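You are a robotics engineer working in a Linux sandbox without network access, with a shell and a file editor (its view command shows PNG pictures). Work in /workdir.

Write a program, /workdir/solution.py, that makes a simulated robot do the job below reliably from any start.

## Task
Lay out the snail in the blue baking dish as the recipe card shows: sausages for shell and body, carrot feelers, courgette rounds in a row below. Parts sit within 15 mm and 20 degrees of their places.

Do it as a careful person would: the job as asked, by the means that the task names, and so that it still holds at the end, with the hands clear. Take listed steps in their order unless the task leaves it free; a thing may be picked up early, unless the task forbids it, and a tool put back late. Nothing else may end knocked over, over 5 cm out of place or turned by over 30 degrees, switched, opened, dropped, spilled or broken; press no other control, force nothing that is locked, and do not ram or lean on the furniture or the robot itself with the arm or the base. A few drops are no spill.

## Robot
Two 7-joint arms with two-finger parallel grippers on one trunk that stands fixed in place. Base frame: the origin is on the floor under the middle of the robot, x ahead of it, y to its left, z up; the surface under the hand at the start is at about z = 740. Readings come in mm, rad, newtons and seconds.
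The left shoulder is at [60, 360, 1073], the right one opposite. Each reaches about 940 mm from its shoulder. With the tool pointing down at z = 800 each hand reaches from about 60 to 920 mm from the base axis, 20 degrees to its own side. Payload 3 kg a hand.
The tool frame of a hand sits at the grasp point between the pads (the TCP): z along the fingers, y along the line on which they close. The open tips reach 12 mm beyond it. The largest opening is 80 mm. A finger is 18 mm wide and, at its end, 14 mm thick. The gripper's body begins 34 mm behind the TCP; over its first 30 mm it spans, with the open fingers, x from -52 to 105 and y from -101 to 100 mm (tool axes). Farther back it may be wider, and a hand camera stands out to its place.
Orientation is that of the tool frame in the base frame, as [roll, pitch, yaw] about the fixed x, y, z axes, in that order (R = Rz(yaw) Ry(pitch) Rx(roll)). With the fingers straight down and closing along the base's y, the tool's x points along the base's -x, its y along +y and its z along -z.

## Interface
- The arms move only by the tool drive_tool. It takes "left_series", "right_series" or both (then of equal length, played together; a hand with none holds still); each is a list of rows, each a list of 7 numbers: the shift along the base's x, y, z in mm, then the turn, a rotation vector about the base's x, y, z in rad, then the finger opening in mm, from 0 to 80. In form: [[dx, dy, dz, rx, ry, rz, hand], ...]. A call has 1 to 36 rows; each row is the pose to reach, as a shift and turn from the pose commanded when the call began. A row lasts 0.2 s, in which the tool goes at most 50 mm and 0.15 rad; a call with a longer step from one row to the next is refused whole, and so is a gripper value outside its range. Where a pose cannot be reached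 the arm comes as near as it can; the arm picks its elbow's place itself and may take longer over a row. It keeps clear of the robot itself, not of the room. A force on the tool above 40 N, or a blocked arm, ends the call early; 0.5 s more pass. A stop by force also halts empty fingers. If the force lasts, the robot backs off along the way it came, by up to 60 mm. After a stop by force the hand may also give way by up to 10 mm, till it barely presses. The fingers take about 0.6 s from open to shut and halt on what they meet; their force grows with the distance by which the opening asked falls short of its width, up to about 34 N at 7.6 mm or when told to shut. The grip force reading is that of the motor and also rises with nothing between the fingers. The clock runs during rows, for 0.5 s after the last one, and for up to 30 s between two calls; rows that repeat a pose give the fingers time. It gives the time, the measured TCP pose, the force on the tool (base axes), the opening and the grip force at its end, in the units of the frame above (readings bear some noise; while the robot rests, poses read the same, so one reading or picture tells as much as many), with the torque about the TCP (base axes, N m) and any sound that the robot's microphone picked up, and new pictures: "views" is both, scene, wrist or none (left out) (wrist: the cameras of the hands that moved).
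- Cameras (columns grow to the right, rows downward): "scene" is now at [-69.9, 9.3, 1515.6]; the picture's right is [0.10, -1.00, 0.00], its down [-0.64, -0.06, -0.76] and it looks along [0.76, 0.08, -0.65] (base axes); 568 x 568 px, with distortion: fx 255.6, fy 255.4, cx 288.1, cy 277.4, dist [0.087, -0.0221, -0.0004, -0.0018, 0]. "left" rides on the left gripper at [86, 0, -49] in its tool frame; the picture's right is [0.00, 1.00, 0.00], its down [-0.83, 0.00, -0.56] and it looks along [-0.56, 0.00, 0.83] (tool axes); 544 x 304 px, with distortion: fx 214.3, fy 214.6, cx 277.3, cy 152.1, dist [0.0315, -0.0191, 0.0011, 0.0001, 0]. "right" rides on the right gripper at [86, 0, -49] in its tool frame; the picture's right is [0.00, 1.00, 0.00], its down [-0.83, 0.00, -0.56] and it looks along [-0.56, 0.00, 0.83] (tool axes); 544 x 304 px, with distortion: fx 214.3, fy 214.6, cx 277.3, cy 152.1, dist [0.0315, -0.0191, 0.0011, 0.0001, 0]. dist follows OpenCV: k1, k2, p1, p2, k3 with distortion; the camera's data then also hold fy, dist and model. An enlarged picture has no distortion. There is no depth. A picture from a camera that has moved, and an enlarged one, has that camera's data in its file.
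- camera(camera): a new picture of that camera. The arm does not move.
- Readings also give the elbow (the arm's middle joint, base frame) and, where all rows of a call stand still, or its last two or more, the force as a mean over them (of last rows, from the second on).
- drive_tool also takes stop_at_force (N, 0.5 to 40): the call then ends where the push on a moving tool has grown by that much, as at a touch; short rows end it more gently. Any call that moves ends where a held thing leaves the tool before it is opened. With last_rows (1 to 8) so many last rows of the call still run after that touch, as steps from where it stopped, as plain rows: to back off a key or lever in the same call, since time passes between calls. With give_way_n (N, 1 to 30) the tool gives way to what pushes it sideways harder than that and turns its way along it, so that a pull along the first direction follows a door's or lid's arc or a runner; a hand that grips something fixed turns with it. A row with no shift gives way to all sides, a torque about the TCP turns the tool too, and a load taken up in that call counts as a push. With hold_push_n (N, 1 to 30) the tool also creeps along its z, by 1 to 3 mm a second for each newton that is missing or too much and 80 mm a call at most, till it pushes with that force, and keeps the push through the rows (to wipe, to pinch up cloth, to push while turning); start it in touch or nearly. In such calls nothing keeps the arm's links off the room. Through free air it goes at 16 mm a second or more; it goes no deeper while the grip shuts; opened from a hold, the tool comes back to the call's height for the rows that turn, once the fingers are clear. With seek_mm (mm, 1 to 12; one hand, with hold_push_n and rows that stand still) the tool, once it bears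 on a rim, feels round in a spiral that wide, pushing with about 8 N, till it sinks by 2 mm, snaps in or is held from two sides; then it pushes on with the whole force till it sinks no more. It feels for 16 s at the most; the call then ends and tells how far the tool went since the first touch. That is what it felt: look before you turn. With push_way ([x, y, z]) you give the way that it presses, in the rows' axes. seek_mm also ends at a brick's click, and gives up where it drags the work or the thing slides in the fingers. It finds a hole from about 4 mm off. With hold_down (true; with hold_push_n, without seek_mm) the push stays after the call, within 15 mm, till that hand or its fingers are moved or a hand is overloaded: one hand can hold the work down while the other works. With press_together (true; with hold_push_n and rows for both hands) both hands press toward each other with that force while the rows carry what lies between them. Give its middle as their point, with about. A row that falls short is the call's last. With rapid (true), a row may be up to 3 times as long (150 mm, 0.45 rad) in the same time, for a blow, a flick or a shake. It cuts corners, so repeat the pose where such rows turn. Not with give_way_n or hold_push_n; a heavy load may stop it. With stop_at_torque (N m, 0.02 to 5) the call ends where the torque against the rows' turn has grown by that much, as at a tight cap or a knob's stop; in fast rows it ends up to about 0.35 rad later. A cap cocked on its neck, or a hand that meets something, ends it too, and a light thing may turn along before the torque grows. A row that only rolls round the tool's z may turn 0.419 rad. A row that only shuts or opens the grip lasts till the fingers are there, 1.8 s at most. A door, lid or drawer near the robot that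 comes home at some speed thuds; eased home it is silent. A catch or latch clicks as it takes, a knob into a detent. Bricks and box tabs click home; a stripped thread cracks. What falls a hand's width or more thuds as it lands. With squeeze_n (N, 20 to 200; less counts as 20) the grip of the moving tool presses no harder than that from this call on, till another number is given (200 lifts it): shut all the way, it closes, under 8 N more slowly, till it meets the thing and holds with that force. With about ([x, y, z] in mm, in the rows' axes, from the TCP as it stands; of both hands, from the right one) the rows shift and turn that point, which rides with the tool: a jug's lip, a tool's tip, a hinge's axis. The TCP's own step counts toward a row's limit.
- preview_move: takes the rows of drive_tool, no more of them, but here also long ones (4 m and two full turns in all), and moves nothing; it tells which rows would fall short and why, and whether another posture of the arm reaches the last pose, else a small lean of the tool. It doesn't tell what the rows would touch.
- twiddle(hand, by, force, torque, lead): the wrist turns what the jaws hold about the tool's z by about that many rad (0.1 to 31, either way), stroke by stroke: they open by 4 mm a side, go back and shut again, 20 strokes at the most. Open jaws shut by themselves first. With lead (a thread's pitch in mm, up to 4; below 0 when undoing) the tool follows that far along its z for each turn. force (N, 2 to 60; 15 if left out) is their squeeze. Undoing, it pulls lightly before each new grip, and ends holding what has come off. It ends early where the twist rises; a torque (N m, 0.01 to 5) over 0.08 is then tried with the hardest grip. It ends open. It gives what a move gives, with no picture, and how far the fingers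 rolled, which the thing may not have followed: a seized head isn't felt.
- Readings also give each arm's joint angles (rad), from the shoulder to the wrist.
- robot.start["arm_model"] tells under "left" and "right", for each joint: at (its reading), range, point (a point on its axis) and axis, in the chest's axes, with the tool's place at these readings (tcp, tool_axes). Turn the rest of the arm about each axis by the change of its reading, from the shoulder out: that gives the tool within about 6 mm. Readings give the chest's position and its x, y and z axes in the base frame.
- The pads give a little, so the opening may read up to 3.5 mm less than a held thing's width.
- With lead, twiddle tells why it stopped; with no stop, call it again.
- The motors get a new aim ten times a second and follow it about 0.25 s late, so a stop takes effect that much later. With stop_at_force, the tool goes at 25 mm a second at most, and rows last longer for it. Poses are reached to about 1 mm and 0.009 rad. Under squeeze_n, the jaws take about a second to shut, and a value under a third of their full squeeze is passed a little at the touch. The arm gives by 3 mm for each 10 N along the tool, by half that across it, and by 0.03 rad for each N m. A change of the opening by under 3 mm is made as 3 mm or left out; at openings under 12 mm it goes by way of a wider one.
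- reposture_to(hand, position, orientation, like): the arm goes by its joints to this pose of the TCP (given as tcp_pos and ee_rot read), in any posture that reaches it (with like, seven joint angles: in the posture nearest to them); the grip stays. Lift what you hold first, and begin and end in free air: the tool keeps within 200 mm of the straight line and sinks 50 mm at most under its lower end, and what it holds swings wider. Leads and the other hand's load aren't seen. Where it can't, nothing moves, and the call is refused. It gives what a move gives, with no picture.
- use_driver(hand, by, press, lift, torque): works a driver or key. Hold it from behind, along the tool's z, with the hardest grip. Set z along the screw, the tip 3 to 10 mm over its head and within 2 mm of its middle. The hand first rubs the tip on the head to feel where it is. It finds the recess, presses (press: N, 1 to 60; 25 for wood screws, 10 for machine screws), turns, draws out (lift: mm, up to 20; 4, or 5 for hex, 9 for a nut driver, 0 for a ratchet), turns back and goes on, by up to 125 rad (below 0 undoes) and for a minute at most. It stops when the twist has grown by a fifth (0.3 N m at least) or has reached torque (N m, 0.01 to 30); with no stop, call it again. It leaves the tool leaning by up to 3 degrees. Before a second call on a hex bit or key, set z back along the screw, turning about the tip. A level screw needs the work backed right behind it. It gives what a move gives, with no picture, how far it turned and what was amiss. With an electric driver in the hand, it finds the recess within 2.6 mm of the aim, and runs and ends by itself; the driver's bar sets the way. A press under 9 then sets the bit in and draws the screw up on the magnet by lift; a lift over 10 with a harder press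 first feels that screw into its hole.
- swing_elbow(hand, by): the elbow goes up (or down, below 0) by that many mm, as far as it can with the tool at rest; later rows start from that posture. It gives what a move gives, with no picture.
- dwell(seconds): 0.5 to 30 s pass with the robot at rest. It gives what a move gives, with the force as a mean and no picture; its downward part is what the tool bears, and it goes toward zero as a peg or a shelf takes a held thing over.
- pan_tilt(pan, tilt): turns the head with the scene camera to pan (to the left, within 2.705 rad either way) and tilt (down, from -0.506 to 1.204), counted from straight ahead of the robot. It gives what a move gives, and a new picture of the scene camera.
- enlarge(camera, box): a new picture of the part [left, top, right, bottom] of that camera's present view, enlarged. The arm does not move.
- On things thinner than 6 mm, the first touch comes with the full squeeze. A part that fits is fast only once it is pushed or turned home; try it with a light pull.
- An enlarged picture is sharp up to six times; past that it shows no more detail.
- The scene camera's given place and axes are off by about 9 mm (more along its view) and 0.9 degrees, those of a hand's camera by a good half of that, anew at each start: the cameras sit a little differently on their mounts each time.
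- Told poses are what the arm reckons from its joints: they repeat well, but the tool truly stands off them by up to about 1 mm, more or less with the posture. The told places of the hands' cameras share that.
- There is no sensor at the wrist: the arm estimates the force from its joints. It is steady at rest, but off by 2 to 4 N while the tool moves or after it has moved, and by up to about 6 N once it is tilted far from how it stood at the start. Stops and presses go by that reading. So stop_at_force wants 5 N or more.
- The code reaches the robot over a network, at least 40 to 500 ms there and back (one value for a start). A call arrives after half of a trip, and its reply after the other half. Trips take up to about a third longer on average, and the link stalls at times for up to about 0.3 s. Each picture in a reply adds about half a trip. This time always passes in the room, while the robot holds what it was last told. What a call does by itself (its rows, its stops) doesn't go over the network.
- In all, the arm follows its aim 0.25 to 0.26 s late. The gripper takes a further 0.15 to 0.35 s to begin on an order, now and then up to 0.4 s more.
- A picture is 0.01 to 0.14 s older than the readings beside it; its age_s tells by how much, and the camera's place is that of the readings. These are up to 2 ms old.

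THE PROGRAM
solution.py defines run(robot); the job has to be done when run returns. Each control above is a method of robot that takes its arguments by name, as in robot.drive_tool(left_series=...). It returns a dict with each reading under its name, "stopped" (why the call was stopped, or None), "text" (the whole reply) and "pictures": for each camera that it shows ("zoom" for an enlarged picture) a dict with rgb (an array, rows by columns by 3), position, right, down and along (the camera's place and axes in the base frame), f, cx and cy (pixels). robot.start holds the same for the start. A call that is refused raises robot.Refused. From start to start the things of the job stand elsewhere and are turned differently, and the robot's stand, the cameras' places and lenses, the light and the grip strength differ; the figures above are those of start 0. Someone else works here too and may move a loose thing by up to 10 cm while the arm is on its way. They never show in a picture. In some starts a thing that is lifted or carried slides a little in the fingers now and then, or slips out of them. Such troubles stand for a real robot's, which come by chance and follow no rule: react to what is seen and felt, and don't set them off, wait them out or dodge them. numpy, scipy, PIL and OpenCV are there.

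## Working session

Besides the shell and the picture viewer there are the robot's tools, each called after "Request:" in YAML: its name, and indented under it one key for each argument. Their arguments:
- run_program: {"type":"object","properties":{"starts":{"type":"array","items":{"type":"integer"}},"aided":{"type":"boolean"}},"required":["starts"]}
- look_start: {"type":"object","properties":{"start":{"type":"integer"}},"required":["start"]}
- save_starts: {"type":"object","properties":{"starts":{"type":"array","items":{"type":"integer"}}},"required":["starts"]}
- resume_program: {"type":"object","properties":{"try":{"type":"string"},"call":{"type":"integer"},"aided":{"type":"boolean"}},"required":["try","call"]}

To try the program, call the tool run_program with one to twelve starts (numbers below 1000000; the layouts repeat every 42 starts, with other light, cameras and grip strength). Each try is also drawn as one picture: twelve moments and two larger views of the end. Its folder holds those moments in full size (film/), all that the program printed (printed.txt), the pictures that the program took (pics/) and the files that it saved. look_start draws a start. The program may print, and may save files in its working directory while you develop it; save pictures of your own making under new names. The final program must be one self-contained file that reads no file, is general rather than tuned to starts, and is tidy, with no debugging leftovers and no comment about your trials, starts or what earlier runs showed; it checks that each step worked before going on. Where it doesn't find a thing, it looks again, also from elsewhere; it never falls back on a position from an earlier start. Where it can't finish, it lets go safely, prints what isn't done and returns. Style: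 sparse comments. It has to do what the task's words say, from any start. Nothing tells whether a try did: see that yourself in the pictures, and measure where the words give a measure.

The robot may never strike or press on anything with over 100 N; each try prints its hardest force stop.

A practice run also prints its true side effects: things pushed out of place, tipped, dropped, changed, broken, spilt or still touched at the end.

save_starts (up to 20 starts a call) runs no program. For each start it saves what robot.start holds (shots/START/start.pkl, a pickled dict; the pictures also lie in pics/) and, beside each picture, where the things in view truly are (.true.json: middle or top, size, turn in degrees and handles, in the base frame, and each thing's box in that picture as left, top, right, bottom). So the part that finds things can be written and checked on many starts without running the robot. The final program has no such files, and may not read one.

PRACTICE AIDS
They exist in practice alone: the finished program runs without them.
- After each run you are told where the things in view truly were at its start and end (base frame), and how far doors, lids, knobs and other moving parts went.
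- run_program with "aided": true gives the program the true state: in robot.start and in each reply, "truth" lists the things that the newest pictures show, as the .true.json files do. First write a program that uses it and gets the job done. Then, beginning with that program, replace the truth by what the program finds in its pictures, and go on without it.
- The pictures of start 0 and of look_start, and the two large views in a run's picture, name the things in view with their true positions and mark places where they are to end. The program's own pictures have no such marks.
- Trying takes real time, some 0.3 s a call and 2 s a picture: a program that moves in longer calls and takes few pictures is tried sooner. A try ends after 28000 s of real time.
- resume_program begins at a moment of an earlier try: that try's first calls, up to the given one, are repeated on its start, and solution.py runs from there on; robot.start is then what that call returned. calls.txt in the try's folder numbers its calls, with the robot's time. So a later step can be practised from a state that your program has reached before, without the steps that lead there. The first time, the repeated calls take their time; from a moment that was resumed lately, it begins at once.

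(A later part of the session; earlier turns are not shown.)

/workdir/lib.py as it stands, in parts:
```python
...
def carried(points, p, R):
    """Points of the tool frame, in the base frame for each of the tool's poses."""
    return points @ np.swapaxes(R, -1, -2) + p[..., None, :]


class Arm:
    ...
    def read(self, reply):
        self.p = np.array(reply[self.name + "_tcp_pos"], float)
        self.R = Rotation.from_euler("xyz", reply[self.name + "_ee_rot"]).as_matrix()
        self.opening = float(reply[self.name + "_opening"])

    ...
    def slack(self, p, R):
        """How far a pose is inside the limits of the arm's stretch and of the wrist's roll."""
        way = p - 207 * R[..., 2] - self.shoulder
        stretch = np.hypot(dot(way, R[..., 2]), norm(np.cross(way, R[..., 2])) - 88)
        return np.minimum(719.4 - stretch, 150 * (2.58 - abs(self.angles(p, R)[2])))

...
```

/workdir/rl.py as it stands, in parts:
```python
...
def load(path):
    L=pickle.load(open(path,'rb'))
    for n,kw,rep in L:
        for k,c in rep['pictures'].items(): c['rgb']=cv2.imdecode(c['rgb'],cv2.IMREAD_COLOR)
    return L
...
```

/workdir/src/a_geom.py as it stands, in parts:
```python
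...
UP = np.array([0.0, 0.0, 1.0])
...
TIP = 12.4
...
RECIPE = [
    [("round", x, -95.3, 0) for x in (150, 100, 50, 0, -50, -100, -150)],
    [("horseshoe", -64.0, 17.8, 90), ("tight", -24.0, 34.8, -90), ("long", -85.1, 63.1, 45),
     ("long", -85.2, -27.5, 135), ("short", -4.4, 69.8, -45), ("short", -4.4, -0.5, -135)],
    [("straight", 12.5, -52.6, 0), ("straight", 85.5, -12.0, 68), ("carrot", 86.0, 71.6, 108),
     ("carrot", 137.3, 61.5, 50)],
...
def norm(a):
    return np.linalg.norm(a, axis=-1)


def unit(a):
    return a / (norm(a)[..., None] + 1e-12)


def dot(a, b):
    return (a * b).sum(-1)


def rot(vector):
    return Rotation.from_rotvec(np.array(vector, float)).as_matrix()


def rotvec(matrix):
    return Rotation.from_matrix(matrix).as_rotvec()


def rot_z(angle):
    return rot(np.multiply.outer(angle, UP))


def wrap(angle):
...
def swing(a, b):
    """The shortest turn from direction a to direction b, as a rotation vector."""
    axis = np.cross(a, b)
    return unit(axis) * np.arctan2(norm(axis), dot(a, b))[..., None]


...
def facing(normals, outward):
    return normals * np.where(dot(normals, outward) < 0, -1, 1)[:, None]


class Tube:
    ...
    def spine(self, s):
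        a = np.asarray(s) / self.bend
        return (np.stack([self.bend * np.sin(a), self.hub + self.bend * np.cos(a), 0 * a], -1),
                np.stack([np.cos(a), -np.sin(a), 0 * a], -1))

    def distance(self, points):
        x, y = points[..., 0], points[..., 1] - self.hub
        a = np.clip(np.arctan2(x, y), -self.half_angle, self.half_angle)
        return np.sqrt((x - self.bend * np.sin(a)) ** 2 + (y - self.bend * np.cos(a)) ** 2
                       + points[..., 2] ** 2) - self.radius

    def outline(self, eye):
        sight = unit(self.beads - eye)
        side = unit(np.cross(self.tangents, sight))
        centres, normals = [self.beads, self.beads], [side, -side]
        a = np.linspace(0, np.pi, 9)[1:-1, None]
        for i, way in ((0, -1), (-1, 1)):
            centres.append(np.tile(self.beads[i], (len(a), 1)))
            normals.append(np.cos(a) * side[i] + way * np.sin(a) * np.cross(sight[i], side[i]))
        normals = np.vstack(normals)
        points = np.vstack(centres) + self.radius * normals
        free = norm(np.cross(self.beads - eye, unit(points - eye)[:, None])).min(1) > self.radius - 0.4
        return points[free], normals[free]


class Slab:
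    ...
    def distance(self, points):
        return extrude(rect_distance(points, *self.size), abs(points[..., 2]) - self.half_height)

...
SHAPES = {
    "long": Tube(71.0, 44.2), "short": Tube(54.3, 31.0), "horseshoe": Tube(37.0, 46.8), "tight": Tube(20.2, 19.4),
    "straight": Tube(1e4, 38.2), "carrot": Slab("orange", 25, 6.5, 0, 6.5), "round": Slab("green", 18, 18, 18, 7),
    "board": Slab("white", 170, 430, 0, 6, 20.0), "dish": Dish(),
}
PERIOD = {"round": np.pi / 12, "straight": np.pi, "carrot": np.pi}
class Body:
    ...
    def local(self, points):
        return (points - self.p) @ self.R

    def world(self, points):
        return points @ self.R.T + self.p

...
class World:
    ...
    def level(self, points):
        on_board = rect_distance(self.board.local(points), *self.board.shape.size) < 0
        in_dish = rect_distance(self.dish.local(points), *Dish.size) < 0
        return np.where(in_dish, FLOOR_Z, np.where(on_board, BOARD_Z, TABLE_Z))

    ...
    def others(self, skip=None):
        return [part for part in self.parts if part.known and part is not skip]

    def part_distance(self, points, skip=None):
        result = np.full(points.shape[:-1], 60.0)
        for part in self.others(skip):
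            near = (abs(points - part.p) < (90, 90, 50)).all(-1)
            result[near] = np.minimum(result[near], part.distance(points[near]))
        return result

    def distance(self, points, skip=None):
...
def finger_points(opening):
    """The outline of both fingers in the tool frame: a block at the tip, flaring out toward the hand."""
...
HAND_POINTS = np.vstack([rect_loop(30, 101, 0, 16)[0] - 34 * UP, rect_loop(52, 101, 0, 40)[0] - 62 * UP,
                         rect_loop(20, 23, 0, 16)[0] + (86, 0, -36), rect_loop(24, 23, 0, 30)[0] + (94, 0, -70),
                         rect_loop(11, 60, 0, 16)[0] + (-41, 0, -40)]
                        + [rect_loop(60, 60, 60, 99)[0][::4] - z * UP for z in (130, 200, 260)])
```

Request:
run_program:
  starts: [10,11,14,15,16,17,18,19]

```text
start 10: the program ran to its end; ended at 72 s after 21 calls; force stops 0; side effects: none; picture: runs/013_start10/film.png
truly, at the start (base frame, mm): tight curled sausage middle [561.0, 268.0, 761.0], turned 36.0 degrees; horseshoe sausage middle [702.0, 296.0, 761.0], turned 44.0 degrees; short curved sausage middle [583.0, 415.0, 761.0], turned 108.0 degrees; short curved sausage middle [888.0, 448.0, 761.0], turned -67.0 degrees; long curved sausage middle [801.0, 432.0, 761.0], turned 81.0 degrees; long curved sausage middle [671.0, 429.0, 761.0], turned -59.0 degrees; straight sausage middle [559.0, -327.0, 761.0], turned 171.0 degrees; straight sausage middle [769.0, -419.0, 759.0], turned 111.0 degrees; carrot stick middle [839.0, -365.0, 758.0], turned -93.0 degrees; carrot stick middle [901.0, -338.0, 755.0], turned -168.0 degrees; courgette round middle [785.0, -225.0, 759.0], turned -90.0 degrees; courgette round middle [755.0, -293.0, 759.0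], turned 8.0 degrees; courgette round middle [690.0, -386.0, 759.0], turned -21.0 degrees; courgette round middle [862.0, -237.0, 759.0], turned 128.0 degrees; courgette round middle [516.0, -178.0, 747.0], turned -91.0 degrees; courgette round middle [655.0, -297.0, 759.0], turned 160.0 degrees
truly, at the end (base frame, mm): tight curled sausage middle [561.0, 268.0, 761.0], turned 36.0 degrees; horseshoe sausage middle [702.0, 296.0, 761.0], turned 44.0 degrees; short curved sausage middle [583.0, 415.0, 761.0], turned 108.0 degrees; short curved sausage middle [888.0, 448.0, 761.0], turned -67.0 degrees; long curved sausage middle [801.0, 432.0, 761.0], turned 81.0 degrees; long curved sausage middle [671.0, 429.0, 761.0], turned -59.0 degrees; straight sausage middle [559.0, -327.0, 761.0], turned 171.0 degrees; straight sausage middle [769.0, -419.0, 759.0], turned 111.0 degrees; carrot stick middle [839.0, -365.0, 758.0], turned -93.0 degrees; carrot stick middle [901.0, -338.0, 755.0], turned -168.0 degrees; courgette round middle [785.0, -225.0, 759.0], turned -90.0 degrees; courgette round middle [755.0, -293.0, 759.0], turned 8.0 degrees; courgette round middle [690.0, -386.0, 759.0], turned -21.0 degrees; courgette round middle [862.0, -237.0, 759.0], turned 128.0 degrees; courgette round middle [516.0, -178.0, 747.0], turned -91.0 degrees; courgette round middle [655.0, -297.0, 759.0], turned 160.0 degrees

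start 11: the program ran to its end; ended at 69 s after 21 calls; force stops 0; side effects: none; picture: runs/013_start11/film.png
truly, at the start (base frame, mm): tight curled sausage middle [536.0, 410.0, 749.0], turned -81.0 degrees; horseshoe sausage middle [736.0, 362.0, 761.0], turned -28.0 degrees; short curved sausage middle [676.0, 449.0, 761.0], turned 25.0 degrees; short curved sausage middle [865.0, 496.0, 761.0], turned 47.0 degrees; long curved sausage middle [886.0, 419.0, 760.0], turned -2.0 degrees; long curved sausage middle [505.0, 269.0, 749.0], turned 138.0 degrees; straight sausage middle [577.0, -364.0, 760.0], turned -62.0 degrees; straight sausage middle [717.0, -370.0, 759.0], turned 130.0 degrees; carrot stick middle [872.0, -341.0, 758.0], turned -56.0 degrees; carrot stick middle [796.0, -185.0, 758.0], turned 8.0 degrees; courgette round middle [900.0, -227.0, 755.0], turned -13.0 degrees; courgette round middle [785.0, -247.0, 759.0], turned -40.0 degrees; courgette round middle [710.0, -277.0, 759.0], turned -96.0 degrees; courgette round middle [799.0, -313.0, 759.0], turned -13.0 degrees; courgette round middle [520.0, -71.0, 747.0], turned 27.0 degrees; courgette round middle [655.0, -247.0, 759.0], turned 160.0 degrees
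truly, at the end (base frame, mm): tight curled sausage middle [536.0, 410.0, 749.0], turned -81.0 degrees; horseshoe sausage middle [736.0, 362.0, 761.0], turned -28.0 degrees; short curved sausage middle [676.0, 449.0, 761.0], turned 25.0 degrees; short curved sausage middle [865.0, 496.0, 761.0], turned 47.0 degrees; long curved sausage middle [886.0, 419.0, 760.0], turned -2.0 degrees; long curved sausage middle [505.0, 269.0, 749.0], turned 138.0 degrees; straight sausage middle [577.0, -364.0, 760.0], turned -62.0 degrees; straight sausage middle [717.0, -370.0, 759.0], turned 130.0 degrees; carrot stick middle [872.0, -341.0, 758.0], turned -56.0 degrees; carrot stick middle [796.0, -185.0, 758.0], turned 8.0 degrees; courgette round middle [900.0, -227.0, 755.0], turned -13.0 degrees; courgette round middle [785.0, -247.0, 759.0], turned -40.0 degrees; courgette round middle [710.0, -277.0, 759.0], turned -96.0 degrees; courgette round middle [799.0, -313.0, 759.0], turned -13.0 degrees; courgette round middle [520.0, -71.0, 747.0], turned 27.0 degrees; courgette round middle [655.0, -247.0, 759.0], turned 160.0 degrees

start 14: the program ran to its end; ended at 69 s after 21 calls; force stops 0; side effects: none; picture: runs/013_start14/film.png
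truly, at the start (base frame, mm): tight curled sausage middle [483.0, 134.0, 752.0], turned 94.0 degrees; horseshoe sausage middle [688.0, 316.0, 761.0], turned -21.0 degrees; short curved sausage middle [476.0, 386.0, 749.0], turned 97.0 degrees; short curved sausage middle [830.0, 469.0, 761.0], turned -34.0 degrees; long curved sausage middle [832.0, 368.0, 761.0], turned 31.0 degrees; long curved sausage middle [554.0, 440.0, 761.0], turned 43.0 degrees; straight sausage middle [570.0, -340.0, 761.0], turned 2.0 degrees; straight sausage middle [740.0, -322.0, 761.0], turned 0.0 degrees; carrot stick middle [798.0, -210.0, 758.0], turned -105.0 degrees; carrot stick middle [692.0, -375.0, 754.0], turned -131.0 degrees; courgette round middle [676.0, -265.0, 759.0], turned 35.0 degrees; courgette round middle [856.0, -207.0, 753.0], turned -109.0 degrees; courgette round middle [670.0, -175.0, 759.0], turned 10.0 degrees; courgette round middle [834.0, -296.0, 759.0], turned -160.0 degrees; courgette round middle [493.0, -6.0, 756.0], turned 86.0 degrees; courgette round middle [605.0, -247.0, 759.0], turned 160.0 degrees
truly, at the end (base frame, mm): tight curled sausage middle [483.0, 134.0, 752.0], turned 94.0 degrees; horseshoe sausage middle [688.0, 316.0, 761.0], turned -21.0 degrees; short curved sausage middle [476.0, 386.0, 749.0], turned 97.0 degrees; short curved sausage middle [830.0, 469.0, 761.0], turned -34.0 degrees; long curved sausage middle [832.0, 368.0, 761.0], turned 31.0 degrees; long curved sausage middle [554.0, 440.0, 761.0], turned 43.0 degrees; straight sausage middle [570.0, -340.0, 761.0], turned 2.0 degrees; straight sausage middle [740.0, -322.0, 761.0], turned 0.0 degrees; carrot stick middle [798.0, -210.0, 758.0], turned -105.0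 degrees; carrot stick middle [692.0, -375.0, 754.0], turned -131.0 degrees; courgette round middle [676.0, -265.0, 759.0], turned 35.0 degrees; courgette round middle [856.0, -207.0, 753.0], turned -109.0 degrees; courgette round middle [670.0, -175.0, 759.0], turned 10.0 degrees; courgette round middle [834.0, -296.0, 759.0], turned -160.0 degrees; courgette round middle [493.0, -6.0, 756.0], turned 86.0 degrees; courgette round middle [605.0, -247.0, 759.0], turned 160.0 degrees

start 15: the program ran to its end; ended at 68 s after 21 calls; force stops 0; side effects: none; picture: runs/013_start15/film.png
truly, at the start (base frame, mm): tight curled sausage middle [486.0, 171.0, 756.0], turned -134.0 degrees; horseshoe sausage middle [694.0, 333.0, 761.0], turned 24.0 degrees; short curved sausage middle [458.0, 268.0, 749.0], turned 44.0 degrees; short curved sausage middle [785.0, 340.0, 761.0], turned -71.0 degrees; long curved sausage middle [861.0, 464.0, 754.0], turned -78.0 degrees; long curved sausage middle [562.0, 481.0, 761.0], turned 143.0 degrees; straight sausage middle [495.0, -279.0, 760.0], turned 174.0 degrees; straight sausage middle [670.0, -258.0, 761.0], turned -26.0 degrees; carrot stick middle [820.0, -345.0, 758.0], turned -114.0 degrees; carrot stick middle [823.0, -248.0, 758.0], turned 109.0 degrees; courgette round middle [735.0, -162.0, 759.0], turned 107.0 degrees; courgette round middle [679.0, -367.0, 756.0], turned 175.0 degrees; courgette round middle [795.0, -180.0, 759.0], turned -33.0 degrees; courgette round middle [770.0, -258.0, 759.0], turned 158.0 degrees; courgette round middle [605.0, -175.0, 759.0], turned 110.0 degrees; courgette round middle [453.0, -114.0, 747.0], turned -7.0 degrees
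truly, at the end (base frame, mm): tight curled sausage middle [486.0, 171.0, 756.0], turned -134.0 degrees; horseshoe sausage middle [694.0, 333.0, 761.0], turned 24.0 degrees; short curved sausage middle [458.0, 268.0, 749.0], turned 44.0 degrees; short curved sausage middle [785.0, 340.0, 761.0], turned -71.0 degrees; long curved sausage middle [861.0, 464.0, 754.0], turned -78.0 degrees; long curved sausage middle [562.0, 481.0, 761.0], turned 143.0 degrees; straight sausage middle [495.0, -279.0, 760.0], turned 174.0 degrees; straight sausage middle [670.0, -258.0, 761.0], turned -26.0 degrees; carrot stick middle [820.0, -345.0, 758.0], turned -114.0 degrees; carrot stick middle [823.0, -248.0, 758.0], turned 109.0 degrees; courgette round middle [735.0, -162.0, 759.0], turned 107.0 degrees; courgette round middle [679.0, -367.0, 756.0], turned 175.0 degrees; courgette round middle [795.0, -180.0, 759.0], turned -33.0 degrees; courgette round middle [770.0, -258.0, 759.0], turned 158.0 degrees; courgette round middle [605.0, -175.0, 759.0], turned 110.0 degrees; courgette round middle [453.0, -114.0, 747.0], turned -7.0 degrees

start 16: the program ran to its end; ended at 70 s after 21 calls; force stops 0; side effects: none; picture: runs/013_start16/film.png
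truly, at the start (base frame, mm): tight curled sausage middle [501.0, 508.0, 749.0], turned 23.0 degrees; horseshoe sausage middle [751.0, 368.0, 761.0], turned -60.0 degrees; short curved sausage middle [456.0, 212.0, 749.0], turned 112.0 degrees; short curved sausage middle [635.0, 404.0, 761.0], turned -98.0 degrees; long curved sausage middle [828.0, 485.0, 761.0], turned 89.0 degrees; long curved sausage middle [485.0, 406.0, 758.0], turned -47.0 degrees; straight sausage middle [481.0, -272.0, 757.0], turned -3.0 degrees; straight sausage middle [686.0, -350.0, 761.0], turned -159.0 degrees; carrot stick middle [854.0, -171.0, 754.0], turned -153.0 degrees; carrot stick middle [762.0, -356.0, 758.0], turned -95.0 degrees; courgette round middle [848.0, -301.0, 755.0], turned 100.0 degrees; courgette round middle [753.0, -227.0, 759.0], turned -179.0 degrees; courgette round middle [658.0, -168.0, 759.0], turned 120.0 degrees; courgette round middle [670.0, -247.0, 759.0], turned 60.0 degrees; courgette round middle [488.0, -133.0, 754.0], turned 135.0 degrees; courgette round middle [574.0, -204.0, 759.0], turned 170.0 degrees
truly, at the end (base frame, mm): tight curled sausage middle [501.0, 508.0, 749.0], turned 23.0 degrees; horseshoe sausage middle [751.0, 368.0, 761.0], turned -60.0 degrees; short curved sausage middle [456.0, 212.0, 749.0], turned 112.0 degrees; short curved sausage middle [635.0, 404.0, 761.0], turned -98.0 degrees; long curved sausage middle [828.0, 485.0, 761.0], turned 89.0 degrees; long curved sausage middle [485.0, 406.0, 758.0], turned -47.0 degrees; straight sausage middle [481.0, -272.0, 757.0], turned -3.0 degrees; straight sausage middle [686.0, -350.0, 761.0], turned -159.0 degrees; carrot stick middle [854.0, -171.0, 754.0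], turned -153.0 degrees; carrot stick middle [762.0, -356.0, 758.0], turned -95.0 degrees; courgette round middle [848.0, -301.0, 755.0], turned 100.0 degrees; courgette round middle [753.0, -227.0, 759.0], turned -179.0 degrees; courgette round middle [658.0, -168.0, 759.0], turned 120.0 degrees; courgette round middle [670.0, -247.0, 759.0], turned 60.0 degrees; courgette round middle [488.0, -133.0, 754.0], turned 135.0 degrees; courgette round middle [574.0, -204.0, 759.0], turned 170.0 degrees

start 17: the program ran to its end; ended at 69 s after 21 calls; force stops 0; side effects: none; picture: runs/013_start17/film.png
truly, at the start (base frame, mm): tight curled sausage middle [542.0, 272.0, 758.0], turned -157.0 degrees; horseshoe sausage middle [795.0, 274.0, 761.0], turned 133.0 degrees; short curved sausage middle [513.0, 174.0, 749.0], turned -39.0 degrees; short curved sausage middle [746.0, 466.0, 752.0], turned 5.0 degrees; long curved sausage middle [883.0, 347.0, 761.0], turned 76.0 degrees; long curved sausage middle [636.0, 363.0, 761.0], turned -88.0 degrees; straight sausage middle [583.0, -341.0, 761.0], turned 26.0 degrees; straight sausage middle [715.0, -389.0, 761.0], turned -160.0 degrees; carrot stick middle [831.0, -430.0, 746.0], turned 11.0 degrees; carrot stick middle [903.0, -312.0, 753.0], turned 62.0 degrees; courgette round middle [781.0, -239.0, 759.0], turned 75.0 degrees; courgette round middle [794.0, -317.0, 759.0], turned -103.0 degrees; courgette round middle [720.0, -225.0, 759.0], turned 10.0 degrees; courgette round middle [861.0, -227.0, 759.0], turned -143.0 degrees; courgette round middle [526.0, -250.0, 747.0], turned 31.0 degrees; courgette round middle [590.0, -234.0, 759.0], turned -148.0 degrees
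truly, at the end (base frame, mm): tight curled sausage middle [542.0, 272.0, 758.0], turned -157.0 degrees; horseshoe sausage middle [795.0, 274.0, 761.0], turned 133.0 degrees; short curved sausage middle [513.0, 174.0, 749.0], turned -39.0 degrees; short curved sausage middle [746.0, 466.0, 752.0], turned 5.0 degrees; long curved sausage middle [883.0, 347.0, 761.0], turned 76.0 degrees; long curved sausage middle [636.0, 363.0, 761.0], turned -88.0 degrees; straight sausage middle [583.0, -341.0, 761.0], turned 26.0 degrees; straight sausage middle [715.0, -389.0, 761.0], turned -160.0 degrees; carrot stick middle [831.0, -430.0, 746.0], turned 11.0 degrees; carrot stick middle [903.0, -312.0, 753.0], turned 62.0 degrees; courgette round middle [781.0, -239.0, 759.0], turned 75.0 degrees; courgette round middle [794.0, -317.0, 759.0], turned -103.0 degrees; courgette round middle [720.0, -225.0, 759.0], turned 10.0 degrees; courgette round middle [861.0, -227.0, 759.0], turned -143.0 degrees; courgette round middle [526.0, -250.0, 747.0], turned 31.0 degrees; courgette round middle [590.0, -234.0, 759.0], turned -148.0 degrees

start 18: the program ran to its end; ended at 77 s after 21 calls; force stops 0; side effects: none; picture: runs/013_start18/film.png
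truly, at the start (base frame, mm): tight curled sausage middle [526.0, 407.0, 749.0], turned -133.0 degrees; horseshoe sausage middle [834.0, 376.0, 761.0], turned 152.0 degrees; short curved sausage middle [534.0, 318.0, 749.0], turned -101.0 degrees; short curved sausage middle [897.0, 486.0, 758.0], turned 18.0 degrees; long curved sausage middle [735.0, 429.0, 761.0], turned -112.0 degrees; long curved sausage middle [588.0, 481.0, 761.0], turned 13.0 degrees; straight sausage middle [535.0, -237.0, 758.0], turned -167.0 degrees; straight sausage middle [794.0, -301.0, 761.0], turned 47.0 degrees; carrot stick middle [887.0, -128.0, 758.0], turned -179.0 degrees; carrot stick middle [798.0, -133.0, 758.0], turned 114.0 degrees; courgette round middle [704.0, -324.0, 754.0], turned -149.0 degrees; courgette round middle [855.0, -177.0, 759.0], turned 2.0 degrees; courgette round middle [706.0, -185.0, 759.0], turned -85.0 degrees; courgette round middle [897.0, -281.0, 756.0], turned 8.0 degrees; courgette round middle [655.0, -125.0, 759.0], turned 110.0 degrees; courgette round middle [538.0, -153.0, 754.0], turned 100.0 degrees
truly, at the end (base frame, mm): tight curled sausage middle [526.0, 407.0, 749.0], turned -133.0 degrees; horseshoe sausage middle [834.0, 376.0, 761.0], turned 152.0 degrees; short curved sausage middle [534.0, 318.0, 749.0], turned -101.0 degrees; short curved sausage middle [897.0, 486.0, 758.0], turned 18.0 degrees; long curved sausage middle [735.0, 429.0, 761.0], turned -112.0 degrees; long curved sausage middle [588.0, 481.0, 761.0], turned 13.0 degrees; straight sausage middle [535.0, -237.0, 758.0], turned -167.0 degrees; straight sausage middle [794.0, -301.0, 761.0], turned 47.0 degrees; carrot stick middle [887.0, -128.0,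 758.0], turned -179.0 degrees; carrot stick middle [798.0, -133.0, 758.0], turned 114.0 degrees; courgette round middle [704.0, -324.0, 754.0], turned -149.0 degrees; courgette round middle [855.0, -177.0, 759.0], turned 2.0 degrees; courgette round middle [706.0, -185.0, 759.0], turned -85.0 degrees; courgette round middle [897.0, -281.0, 756.0], turned 8.0 degrees; courgette round middle [655.0, -125.0, 759.0], turned 110.0 degrees; courgette round middle [538.0, -153.0, 754.0], turned 100.0 degrees

start 19: the program ran to its end; ended at 75 s after 21 calls; force stops 0; side effects: none; picture: runs/013_start19/film.png
truly, at the start (base frame, mm): tight curled sausage middle [524.0, 338.0, 761.0], turned 153.0 degrees; horseshoe sausage middle [814.0, 448.0, 761.0], turned -175.0 degrees; short curved sausage middle [590.0, 389.0, 761.0], turned 0.0 degrees; short curved sausage middle [718.0, 499.0, 761.0], turned 97.0 degrees; long curved sausage middle [734.0, 389.0, 761.0], turned 3.0 degrees; long curved sausage middle [537.0, 450.0, 761.0], turned -25.0 degrees; straight sausage middle [513.0, -288.0, 761.0], turned -101.0 degrees; straight sausage middle [851.0, -349.0, 758.0], turned -141.0 degrees; carrot stick middle [725.0, -172.0, 758.0], turned -35.0 degrees; carrot stick middle [785.0, -252.0, 758.0], turned 54.0 degrees; courgette round middle [852.0, -189.0, 754.0], turned -63.0 degrees; courgette round middle [654.0, -375.0, 753.0], turned -72.0 degrees; courgette round middle [723.0, -342.0, 759.0], turned -20.0 degrees; courgette round middle [782.0, -160.0, 759.0], turned -93.0 degrees; courgette round middle [446.0, -143.0, 747.0], turned 158.0 degrees; courgette round middle [608.0, -291.0, 759.0], turned -86.0 degrees
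truly, at the end (base frame, mm): tight curled sausage middle [524.0, 338.0, 761.0], turned 153.0 degrees; horseshoe sausage middle [814.0, 448.0, 761.0], turned -175.0 degrees; short curved sausage middle [590.0, 389.0, 761.0], turned 0.0 degrees; short curved sausage middle [718.0, 499.0, 761.0], turned 97.0 degrees; long curved sausage middle [734.0, 389.0, 761.0], turned 3.0 degrees; long curved sausage middle [537.0, 450.0, 761.0], turned -25.0 degrees; straight sausage middle [513.0, -288.0, 761.0], turned -101.0 degrees; straight sausage middle [851.0, -349.0, 758.0], turned -141.0 degrees; carrot stick middle [725.0, -172.0, 758.0], turned -35.0 degrees; carrot stick middle [785.0, -252.0, 758.0], turned 54.0 degrees; courgette round middle [852.0, -189.0, 754.0], turned -63.0 degrees; courgette round middle [654.0, -375.0, 753.0], turned -72.0 degrees; courgette round middle [723.0, -342.0, 759.0], turned -20.0 degrees; courgette round middle [782.0, -160.0, 759.0], turned -93.0 degrees; courgette round middle [446.0, -143.0, 747.0], turned 158.0 degrees; courgette round middle [608.0, -291.0, 759.0], turned -86.0 degrees
```

```bash
cd /workdir && (OMP_NUM_THREADS=1 python t_perc.py 10 11 14 15 > tmp/o1 & OMP_NUM_THREADS=1 python t_perc.py 16 17 18 19 > tmp/o2; wait; cat tmp/o1 tmp/o2)
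```

```text
10 [719.5  19.1] 0.02 [ 0.2 -1.3] n 17 mean [-0.8 -0.4 -0.1 -0.1  0. ] sd [0.6 0.6 0.4 0.3 0.6] minq 0.71 15s
     horseshoe [702.0, 296.0, 761.0] d[-1.7 -1.5  0. ] dyaw1 tilt 0/0 q0.97
     short [888.0, 448.0, 761.0] d[-1.5 -1.8  0. ] dyaw-0 tilt 0/0 q0.94
11 [720.6  70.1] -0.12 [ 0.5 -1.7] n 17 mean [ 0.7  0.3 -0.2 -0.  -0.2] sd [0.4 0.3 0.6 0.4 1.4] minq 0.73 14s
14 [669.8  69. ] 0.27 [ 0.8 -1.8] n 17 mean [ 0.4 -0.8  0.1 -0.3  0.3] sd [0.7 0.6 0.7 0.5 1.5] minq 0.76 14s
     round [834.0, -296.0, 759.0] d[ 2.2 -0.4  0. ] dyaw0 tilt 0/0 q0.89
15 [670.5  69.1] 0.16 [ 0.7 -1.4] n 17 mean [ 0.2 -0.5 -0.  -0.1  0.2] sd [0.8 0.6 0.4 0.3 0.4] minq 0.8 13s
     long [861.0, 464.0, 754.0] d[-1.9 -1.6  0.3] dyaw-0 tilt 45/44 q0.98
16 [668.7  70.3] 0.17 [ 0.4 -2. ] n 17 mean [-1.3 -0.1 -0.2 -0.1  2. ] sd [0.5 0.5 0.5 0.4 6.9] minq 0.78 15s
     long [485.0, 406.0, 758.0] d[-1.9 -1.2 -0. ] dyaw0 tilt 12/14 q0.91
     straight [481.0, -272.0, 757.0] d[-2.3  0.4 -0.6] dyaw-1 tilt 12/12 q0.85
     carrot [762.0, -356.0, 758.0] d[-1.2 -0.3 -0.8] dyaw-0 tilt 29/0 q0.86
17 [720.5  19.9] -0.03 [ 0.5 -0.7] n 17 mean [ 0.2 -0.1 -0.1  0.  -0.1] sd [0.5 0.4 0.3 0.4 1.2] minq 0.82 15s
18 [719.4 120.4] 0.14 [ 0.4 -1.4] n 17 mean [-0.6  0.6 -0.2 -0.1  0.1] sd [0.7 0.6 0.6 0.4 0.4] minq 0.81 15s
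     horseshoe [834.0, 376.0, 761.0] d[-1.8  1.5 -0. ] dyaw0 tilt 0/0 q0.98
     round [897.0, -281.0, 756.0] d[ 0.5 -0.6 -2.1] dyaw0 tilt 34/35 q0.92
19 [669.1  69.8] -0.04 [ 0.5 -1.1] n 17 mean [-0.6  0.5 -0.   0.  -0.1] sd [0.4 0.8 0.3 0.1 0.8] minq 0.8 14s
```

```bash
cd /workdir && python - <<'E'
s=open('src/a_geom.py').read()
s=s.replace('''    def outline(self, eye):
        sight = unit(self.beads - eye)
''','''    def grips(self):
        """Places to grip, the directions along the pads there, and their costs."""
        if self.bend < 25:
            return np.array([self.beads[7], self.beads[0] * (0, 1, 0)]), np.eye(3)[:2], np.array([0, 0.8])
        s = np.linspace(-1, 1, 13)
        return *self.spine(s * (self.half_length - 3)), 0.4 * s ** 2 + 0.8 * s ** 6

    def extent(self, centre, along, across):
        """From where to where the part reaches across a grip, between the pads."""
        beads = self.spine(np.linspace(-1, 1, 61) * self.half_length)[0] - centre[:, None]
        square = self.radius ** 2 - np.maximum(abs(dot(beads, along[:, None])) - 9, 0) ** 2
        middle, half = dot(beads, across[:, None]), np.where(square > 0, np.sqrt(abs(square)), -np.inf)
        return (middle - half).min(1), (middle + half).max(1)

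    def outline(self, eye):
        sight = unit(self.beads - eye)
''')
s=s.replace('''    def outline(self, eye):
        front = dot(self.loop - eye, self.normals) < 0
''','''    def grips(self):
        if self.size[2]:
            return np.zeros((12, 3)), rot_z(np.arange(12) * np.pi / 12)[..., 0], np.zeros(12)
        s = np.array([0, -6, 6, -12, 12, -18, 18, 0])
        return np.outer(s, (1, 0, 0)), np.eye(3)[[0] * 7 + [1]], np.r_[(s[:7] / 18) ** 2, 0.8]

    def extent(self, centre, along, across):
        reach = dot(self.skin - centre[:, None], across[:, None])
        return reach.min(1), reach.max(1)

    def outline(self, eye):
        front = dot(self.loop - eye, self.normals) < 0
''')
s=s.replace('''        for part in self.others(skip):
            near = (abs(points - part.p) < (90, 90, 50)).all(-1)
            result[near] = np.minimum(result[near], part.distance(points[near]))
        return result
''','''        x, y = np.ascontiguousarray(points[..., 0]), np.ascontiguousarray(points[..., 1])
        low = points[..., 2] < 815
        for part in self.others(skip):
            near = low & (abs(x - part.p[0]) < 85) & (abs(y - part.p[1]) < 85)
            result[near] = np.minimum(result[near], part.distance(points[near]))
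        return result
''')
s=s.replace('''def rot(vector):
    return Rotation.from_rotvec(np.array(vector, float)).as_matrix()
''','''def rot(vector):
    vector = np.array(vector, float)
    return Rotation.from_rotvec(vector.reshape(-1, 3)).as_matrix().reshape(*vector.shape, 3)


def inverse(matrix):
    return np.swapaxes(matrix, -1, -2)


def turned(matrix, vector):
    return (matrix @ vector[..., None])[..., 0]
''')
open('src/a_geom.py','w').write(s)
s=open('src/c_arm.py').read()
s=s.replace("np.swapaxes(R, -1, -2)","inverse(R)")
open('src/c_arm.py','w').write(s)
E
cat > src/d_plan.py <<'E'


# ---------------------------------------------------------------- planning

BARRED = 1e3
RELEASE = 4.0


class Options:
    """Candidates, as named arrays of one length."""

    def __init__(self, **fields):
        vars(self).update(fields)

    def __getitem__(self, index):
        return Options(**{name: value[index] for name, value in vars(self).items()})

    def best(self, count=None):
        order = np.argsort(self.cost, kind="stable")
        return self[order[self.cost[order] < BARRED][:count]]


def product(*lists):
    return [grid.ravel() for grid in np.meshgrid(*lists, indexing="ij")]


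def cramp(room, comfort, least, scale):
    """A cost that grows as the room falls under what is comfortable, and bars less than the least."""
    return (np.maximum(comfort - room, 0) / scale) ** 2 + BARRED * (room < least)


def headroom(world, points):
    return (points[..., 2] - world.level(points)).min(-1)


def finger_cost(world, p, R, opening, skip, least=1.2):
    points = carried(finger_points(opening), p, R)
    return (cramp(world.distance(points + 3 * UP, skip).min(-1), 5.0, least, 2.0)
            + cramp(headroom(world, points), 1.8, 0.6, 1.5))


def hand_cost(world, p, R, skip=None):
    return cramp(world.distance(carried(HAND_POINTS, p, R), skip).min(-1), 12, 4, 7)


def arm_cost(arm, p, R):
    return cramp(arm.slack(p, R), 25, 5, 18) + 2.5 * np.arccos(np.minimum(-R[..., 2, 2], 1)) ** 2


def grasps(world, part):
    """Tool poses that grip the part, with the part's pose in the tool frame (held_p, held_R)."""
    centre, along, cost = part.shape.grips()
    i, roll = product(np.arange(len(cost)), np.radians([0, -6, 6, -12, 12]))
    tangent, face = along[i] @ part.R.T, np.cross(UP, along[i]) @ part.R.T
    y = turned(rot(roll[:, None] * tangent), unit(np.cross(UP, tangent)))
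    low, high = part.shape.extent(centre[i], along[i], y @ part.R)
    centre, width, cost = part.world(centre[i]) + (low + high)[:, None] / 2 * y, high - low, cost[i] + 8 * roll ** 2
    tube = isinstance(part.shape, Tube)
    settling = swing(facing(face, y), y) * (not tube)
    cost = cost + 8 * norm(settling) ** 2 + BARRED * (norm(settling) > np.where(width < 25, 0.8, 0.3))
    settled = rot(settling) @ part.R

    i, pitch = product(np.flatnonzero(cost < BARRED), np.radians(np.arange(-42, 43, 7)))
    z = turned(rot(pitch[:, None] * y[i]), unit(y[i] * y[i, 2:] - UP))
    R = np.stack([np.cross(y[i], z), y[i], z], -1)
    depth, gap = product([6.5, 4.5, 3, 1.5, 0, -1.5], [7, 4.5, 2.5])
    p = centre[i, None] + (depth - TIP)[:, None] * z[:, None]
    opening, slant = width[i, None] + 2 * gap, abs(dot(z, tangent[i]))[:, None]
    bite = depth * np.sqrt(1 - slant ** 2) + 5 * slant if tube else depth + 2.5 + 0 * slant
    cost = (cost[i, None] + cramp(bite, 6.5, 1, 3.2) + cramp(gap, 7, 0, 4)
            + finger_cost(world, p, R[:, None], opening, part))
    pick = np.arange(len(i)), cost.argmin(1)
    found = Options(p=p[pick], R=R, opening=opening[pick], cost=cost[pick], width=width[i], settled=settled[i],
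                    tangent=tangent[i]).best()
    found = found[np.tile(np.arange(len(found.cost)), 2)]
    found.R[:len(found.cost) // 2] *= (-1, -1, 1)
    found.cost = found.cost + hand_cost(world, found.p, found.R)
    found.held_p, found.held_R = turned(inverse(found.R), part.p - found.p), inverse(found.R) @ found.settled
    return found.best()


def resting(world, shape, p, R, held_p, held_R, opening):
    """The tool's places lifted or lowered till the part, or else a fingertip, is down; and the fall that is left."""
    part = headroom(world, carried(shape.skin[::2], p + turned(R, held_p), R @ held_R))
    down = np.minimum(part, headroom(world, carried(finger_points(opening), p, R)) - 1.0)
    return p - down[..., None] * UP, part - down


def layings(world, arm, part, goal, options, shifts, count):
    """The best tool poses (to_p, to_R) that lay the part at the goal, shifted a little where room is short."""
    i, turn = product(np.arange(len(options.cost)), np.arange(0, 6.28, PERIOD.get(part.kind, 7)))
    options = options[i]
    options.to_R = rot_z(turn) @ goal.R @ inverse(options.held_R)
    options.to_p = goal.p - turned(options.to_R, options.held_p)
    options.cost = options.cost + arm_cost(arm, options.to_p, options.to_R)
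    options = options.best()
    keys = np.c_[options.to_R.reshape(-1, 9) * 14, (options.to_p - goal.p) / 2].round()
    options = options[np.sort(np.unique(keys, axis=0, return_index=True)[1])[:count]]
    options.to_p, fall = resting(world, part.shape, options.to_p, options.to_R, options.held_p, options.held_R,
                                 options.width + RELEASE)
    options.cost = options.cost + cramp(-fall, -1, -7, 3) + hand_cost(world, options.to_p, options.to_R, part)
    options = options.best()
    skin = goal.world(part.shape.skin) + shifts[:, None]
    room = world.part_distance(skin, part).min(-1)
    cost = (finger_cost(world, options.to_p[:, None] + shifts, options.to_R[:, None], options.width[:, None] + RELEASE,
                        part, -1.5) + (norm(shifts) / 4.5) ** 2 + cramp(room, 3.5, -0.5, 2))
    options.to_p, options.cost = options.to_p + shifts[cost.argmin(1)], options.cost + cost.min(1)
    return options.best()


def disc(radius, step):
    x, y = product(*[np.arange(-radius, radius + 0.1, step)] * 2)
    points = np.stack([x, y, 0 * x], -1)
    return points[norm(points) < radius + step / 2]
E
cat > t_plan.py <<'E'
import sys,pickle,time
from lib import *
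np.set_printoptions(suppress=True,linewidth=200,precision=1)
class FR: pass
def arms(s):
    r=FR(); r.start=pickle.load(open(f'shots/{s}/start.pkl','rb')); return [Arm(r,'left',1),Arm(r,'right',-1)]
if __name__=='__main__':
  for s in map(int,sys.argv[1:]):
    w=pickle.load(open(f'tmp/w{s}.pkl','rb')); A=arms(s); done=[]; out=[]; t0=time.time(); hard=[]
    for p in w.parts: p.shape=SHAPES[p.kind]
    for slot in [x for st in RECIPE for x in st]:
        goal=w.goal(slot); res=[]
        for part in sorted([p for p in w.parts if p.kind==slot[0] and p not in done],key=lambda p:p.tilt)[:1]:
            G=grasps(w,part)
            for arm in A:
                g=G[:]; g.cost=g.cost+arm_cost(arm,g.p,g.R); g=g.best()
                if not len(g.cost): continue
                res.append((g.cost[0]+4,'R',g.cost[0],None))
                L=layings(w,arm,part,goal,g,disc(4,2),300)
                if len(L.cost): res.append((L.cost[0],arm.name[0],g.cost[0],L[0]))
        if not res: out.append(f'{slot[0][:2]}:XXX'); hard.append(f'NONE {part.kind} {part.p} yaw {np.degrees(part.yaw):.0f} tilt {np.degrees(part.tilt):.0f} rel {w.board.local(part.p)}'); d=0
        else:
            c,k,pc,L=min(res,key=lambda r:r[0]); out.append(f'{slot[0][:2]}:{k}{c:.1f}')
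            if pc>3: hard.append(f'{pc:.1f} {part.kind} {part.p} yaw {np.degrees(part.yaw):.0f} tilt {np.degrees(part.tilt):.0f} rel {w.board.local(part.p)}')
            d=0 if L is None else (L.to_p+L.to_R@L.held_p-goal.p)*(1,1,0)
        part.p,part.R=goal.p+d,goal.R; done.append(part)
    print(s,' '.join(out),f'{time.time()-t0:.0f}s')
    for h in hard: print('     ',h)
E
cat src/[a-d]_*.py > lib.py; (OMP_NUM_THREADS=1 python t_plan.py 0 1 2 3 4 5 6 7 8 9 > tmp/o1 2>&1 & OMP_NUM_THREADS=1 python t_plan.py 10 11 12 13 14 15 16 17 18 19 > tmp/o2 2>&1; wait; cat tmp/o1 tmp/o2)
```

```text
0 ro:r0.6 ro:r0.4 ro:r0.4 ro:l0.4 ro:l0.4 ro:r0.4 ro:r1.0 ho:l0.1 ti:R4.8 lo:l2.0 lo:l1.9 sh:l1.9 sh:R4.0 st:r0.2 st:r0.2 ca:r0.2 ca:r0.7 8s
1 ro:l0.6 ro:r0.4 ro:r0.4 ro:r0.4 ro:l0.4 ro:r1.7 ro:R4.3 ho:l0.6 ti:l3.0 lo:l2.0 lo:R4.0 sh:l1.9 sh:l2.1 st:r0.2 st:l0.2 ca:R9.0 ca:R5.5 8s
      5.0 carrot [ 701.5 -320.6  746.5] yaw 10 tilt 0 rel [ -17.5 -439.7    0.5]
2 ro:r0.6 ro:r0.4 ro:r0.4 ro:r0.4 ro:l0.6 ro:r3.9 ro:R5.1 ho:l0.2 ti:l4.9 lo:l2.0 lo:l1.9 sh:l1.9 sh:l1.8 st:r0.2 st:r0.4 ca:r0.0 ca:r1.2 8s
3 ro:r0.6 ro:l0.4 ro:l0.4 ro:r0.4 ro:r0.4 ro:r0.4 ro:R4.7 ho:l1.0 ti:l1.0 lo:l2.0 lo:R4.1 sh:l1.9 sh:l1.8 st:r0.2 st:l0.2 ca:r0.5 ca:r4.0 9s
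4 ro:r0.6 ro:r0.4 ro:l0.4 ro:l0.4 ro:l0.4 ro:R4.1 ro:R4.3 ho:l0.1 ti:l1.1 lo:l2.0 lo:l1.9 sh:l0.7 sh:R4.2 st:l0.2 st:r0.3 ca:R7.9 ca:R8.1 9s
      3.9 carrot [ 887.3 -120.8  758.5] yaw 72 tilt 0 rel [ 166.  -288.5   12.5]
      4.1 carrot [ 911.5 -230.7  746.5] yaw 77 tilt 0 rel [ 190.3 -398.3    0.5]
5 ro:l0.6 ro:l0.4 ro:r0.4 ro:r0.4 ro:r0.4 ro:l0.9 ro:r3.8 ho:l0.1 ti:l0.8 lo:l2.4 lo:R4.9 sh:l1.9 sh:R4.1 st:r0.2 st:r0.2 ca:r2.5 ca:r2.4 9s
6 ro:r0.6 ro:r0.4 ro:r0.4 ro:l0.4 ro:r0.4 ro:l0.7 ro:r1.1 ho:l0.2 ti:R4.9 lo:l2.0 lo:l1.9 sh:l3.0 sh:l1.7 st:r0.2 st:r0.2 ca:r1.2 ca:r0.0 10s
7 ro:l0.6 ro:r0.4 ro:l0.4 ro:r0.4 ro:r1.7 ro:l0.9 ro:R4.3 ho:l0.1 ti:R5.0 lo:XXX lo:l2.9 sh:l1.9 sh:l1.7 st:l0.2 st:r0.5 ca:r10.8 ca:R9.0 8s
      NONE long [905.6 492.1 749. ] yaw -88 tilt 0 rel [185.6 325.3   3. ]
      6.9 carrot [849.9 -72.4 758.5] yaw 90 tilt 0 rel [ 129.7 -239.1   12.5]
      5.0 carrot [897.1 -92.5 755.5] yaw 163 tilt 22 rel [ 177.  -259.2    9.5]
8 ro:l0.6 ro:l0.4 ro:r0.4 ro:r0.4 ro:r0.4 ro:l0.4 ro:R4.0 ho:l0.0 ti:l0.8 lo:R5.2 lo:R4.7 sh:l1.9 sh:l1.8 st:l0.2 st:r0.2 ca:r0.5 ca:r2.4 10s
9 ro:r0.6 ro:r0.4 ro:r0.4 ro:r0.4 ro:r3.8 ro:l0.8 ro:R4.7 ho:l0.1 ti:l1.1 lo:l2.0 lo:l2.2 sh:l0.7 sh:R4.0 st:r0.2 st:r0.2 ca:r3.1 ca:r1.2 8s
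10 ro:r0.6 ro:r1.2 ro:r0.4 ro:r0.4 ro:r0.4 ro:l0.4 ro:r1.0 ho:l0.0 ti:l1.2 lo:l2.0 lo:l1.9 sh:l4.1 sh:R4.0 st:r0.2 st:r0.4 ca:r0.2 ca:R5.1 9s
11 ro:r0.6 ro:r0.4 ro:r0.4 ro:r0.4 ro:r0.4 ro:r0.4 ro:R6.9 ho:l0.0 ti:l2.6 lo:l2.0 lo:R4.2 sh:l2.0 sh:l2.2 st:r0.5 st:r0.4 ca:r1.5 ca:r0.3 8s
12 ro:r0.6 ro:r0.4 ro:r0.4 ro:l0.4 ro:r0.4 ro:l0.4 ro:R5.4 ho:l0.2 ti:l0.8 lo:l2.0 lo:XXX sh:l2.0 sh:l1.7 st:r0.2 st:r0.9 ca:r0.0 ca:r1.0 8s
      NONE long [857.7 269.2 749. ] yaw 89 tilt 0 rel [186.6 301.2   3. ]
13 ro:l0.6 ro:l0.4 ro:l0.4 ro:r0.4 ro:r0.4 ro:r2.9 ro:l1.3 ho:l0.1 ti:l1.3 lo:l2.0 lo:R6.4 sh:l0.7 sh:XXX st:XXX st:l0.1 ca:r0.5 ca:r0.0 8s
      NONE short [487.  328.6 749. ] yaw 90 tilt 0 rel [-183.8  161.4    3. ]
      NONE straight [ 862.1 -166.6  749. ] yaw 98 tilt 0 rel [ 191.6 -333.6    3. ]
14 ro:r0.6 ro:r0.4 ro:l0.4 ro:r0.4 ro:r0.4 ro:r3.3 ro:r1.6 ho:l0.2 ti:l3.1 lo:l2.0 lo:l3.7 sh:l2.0 sh:l4.0 st:r0.2 st:r0.2 ca:r0.0 ca:r0.9 9s
      3.2 short [475.9 384.4 749. ] yaw 98 tilt 0 rel [-194.   317.5    3. ]
15 ro:l0.6 ro:r0.4 ro:r0.4 ro:r0.4 ro:r0.4 ro:l0.7 ro:r1.0 ho:l0.2 ti:l1.7 lo:l2.0 lo:R6.0 sh:l2.2 sh:l2.8 st:r0.2 st:l0.4 ca:r0.0 ca:r0.0 8s
16 ro:l0.6 ro:r0.4 ro:r0.4 ro:r0.4 ro:l0.7 ro:R4.7 ro:l1.4 ho:l0.0 ti:R4.8 lo:l2.0 lo:l2.2 sh:l1.9 sh:l2.8 st:r0.2 st:l0.3 ca:R5.2 ca:r1.9 9s
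17 ro:l0.6 ro:r0.4 ro:r0.9 ro:r0.4 ro:r0.4 ro:l0.4 ro:r0.6 ho:l0.1 ti:R4.1 lo:l2.0 lo:l4.3 sh:l3.3 sh:R5.1 st:r0.2 st:r0.2 ca:r5.3 ca:r5.9 9s
      4.0 carrot [ 830.2 -429.9  746.5] yaw 11 tilt 0 rel [ 109.5 -449.1    0.5]
      5.5 carrot [ 903.  -311.3  752.4] yaw 63 tilt 27 rel [ 182.2 -330.4    6.4]
18 ro:l0.6 ro:r0.4 ro:l0.4 ro:r0.7 ro:r0.7 ro:l0.7 ro:R6.5 ho:l0.2 ti:l5.1 lo:l2.0 lo:l1.9 sh:l8.7 sh:R4.4 st:r0.1 st:l0.3 ca:r4.2 ca:r0.6 8s
      3.9 tight [525.4 407.4 749. ] yaw -134 tilt 0 rel [-193.8  288.8    3. ]
      4.9 short [533.3 319.4 749. ] yaw -101 tilt 0 rel [-186.   200.7    3. ]
      4.0 carrot [ 887.4 -127.1  758.5] yaw 0 tilt 0 rel [ 167.2 -246.5   12.5]
19 ro:r0.6 ro:r0.4 ro:r0.4 ro:r0.4 ro:r0.4 ro:r0.6 ro:R5.2 ho:l0.0 ti:l0.8 lo:l2.0 lo:l1.9 sh:l1.9 sh:l1.7 st:r0.2 st:r0.9 ca:r0.3 ca:r0.0 9s
```

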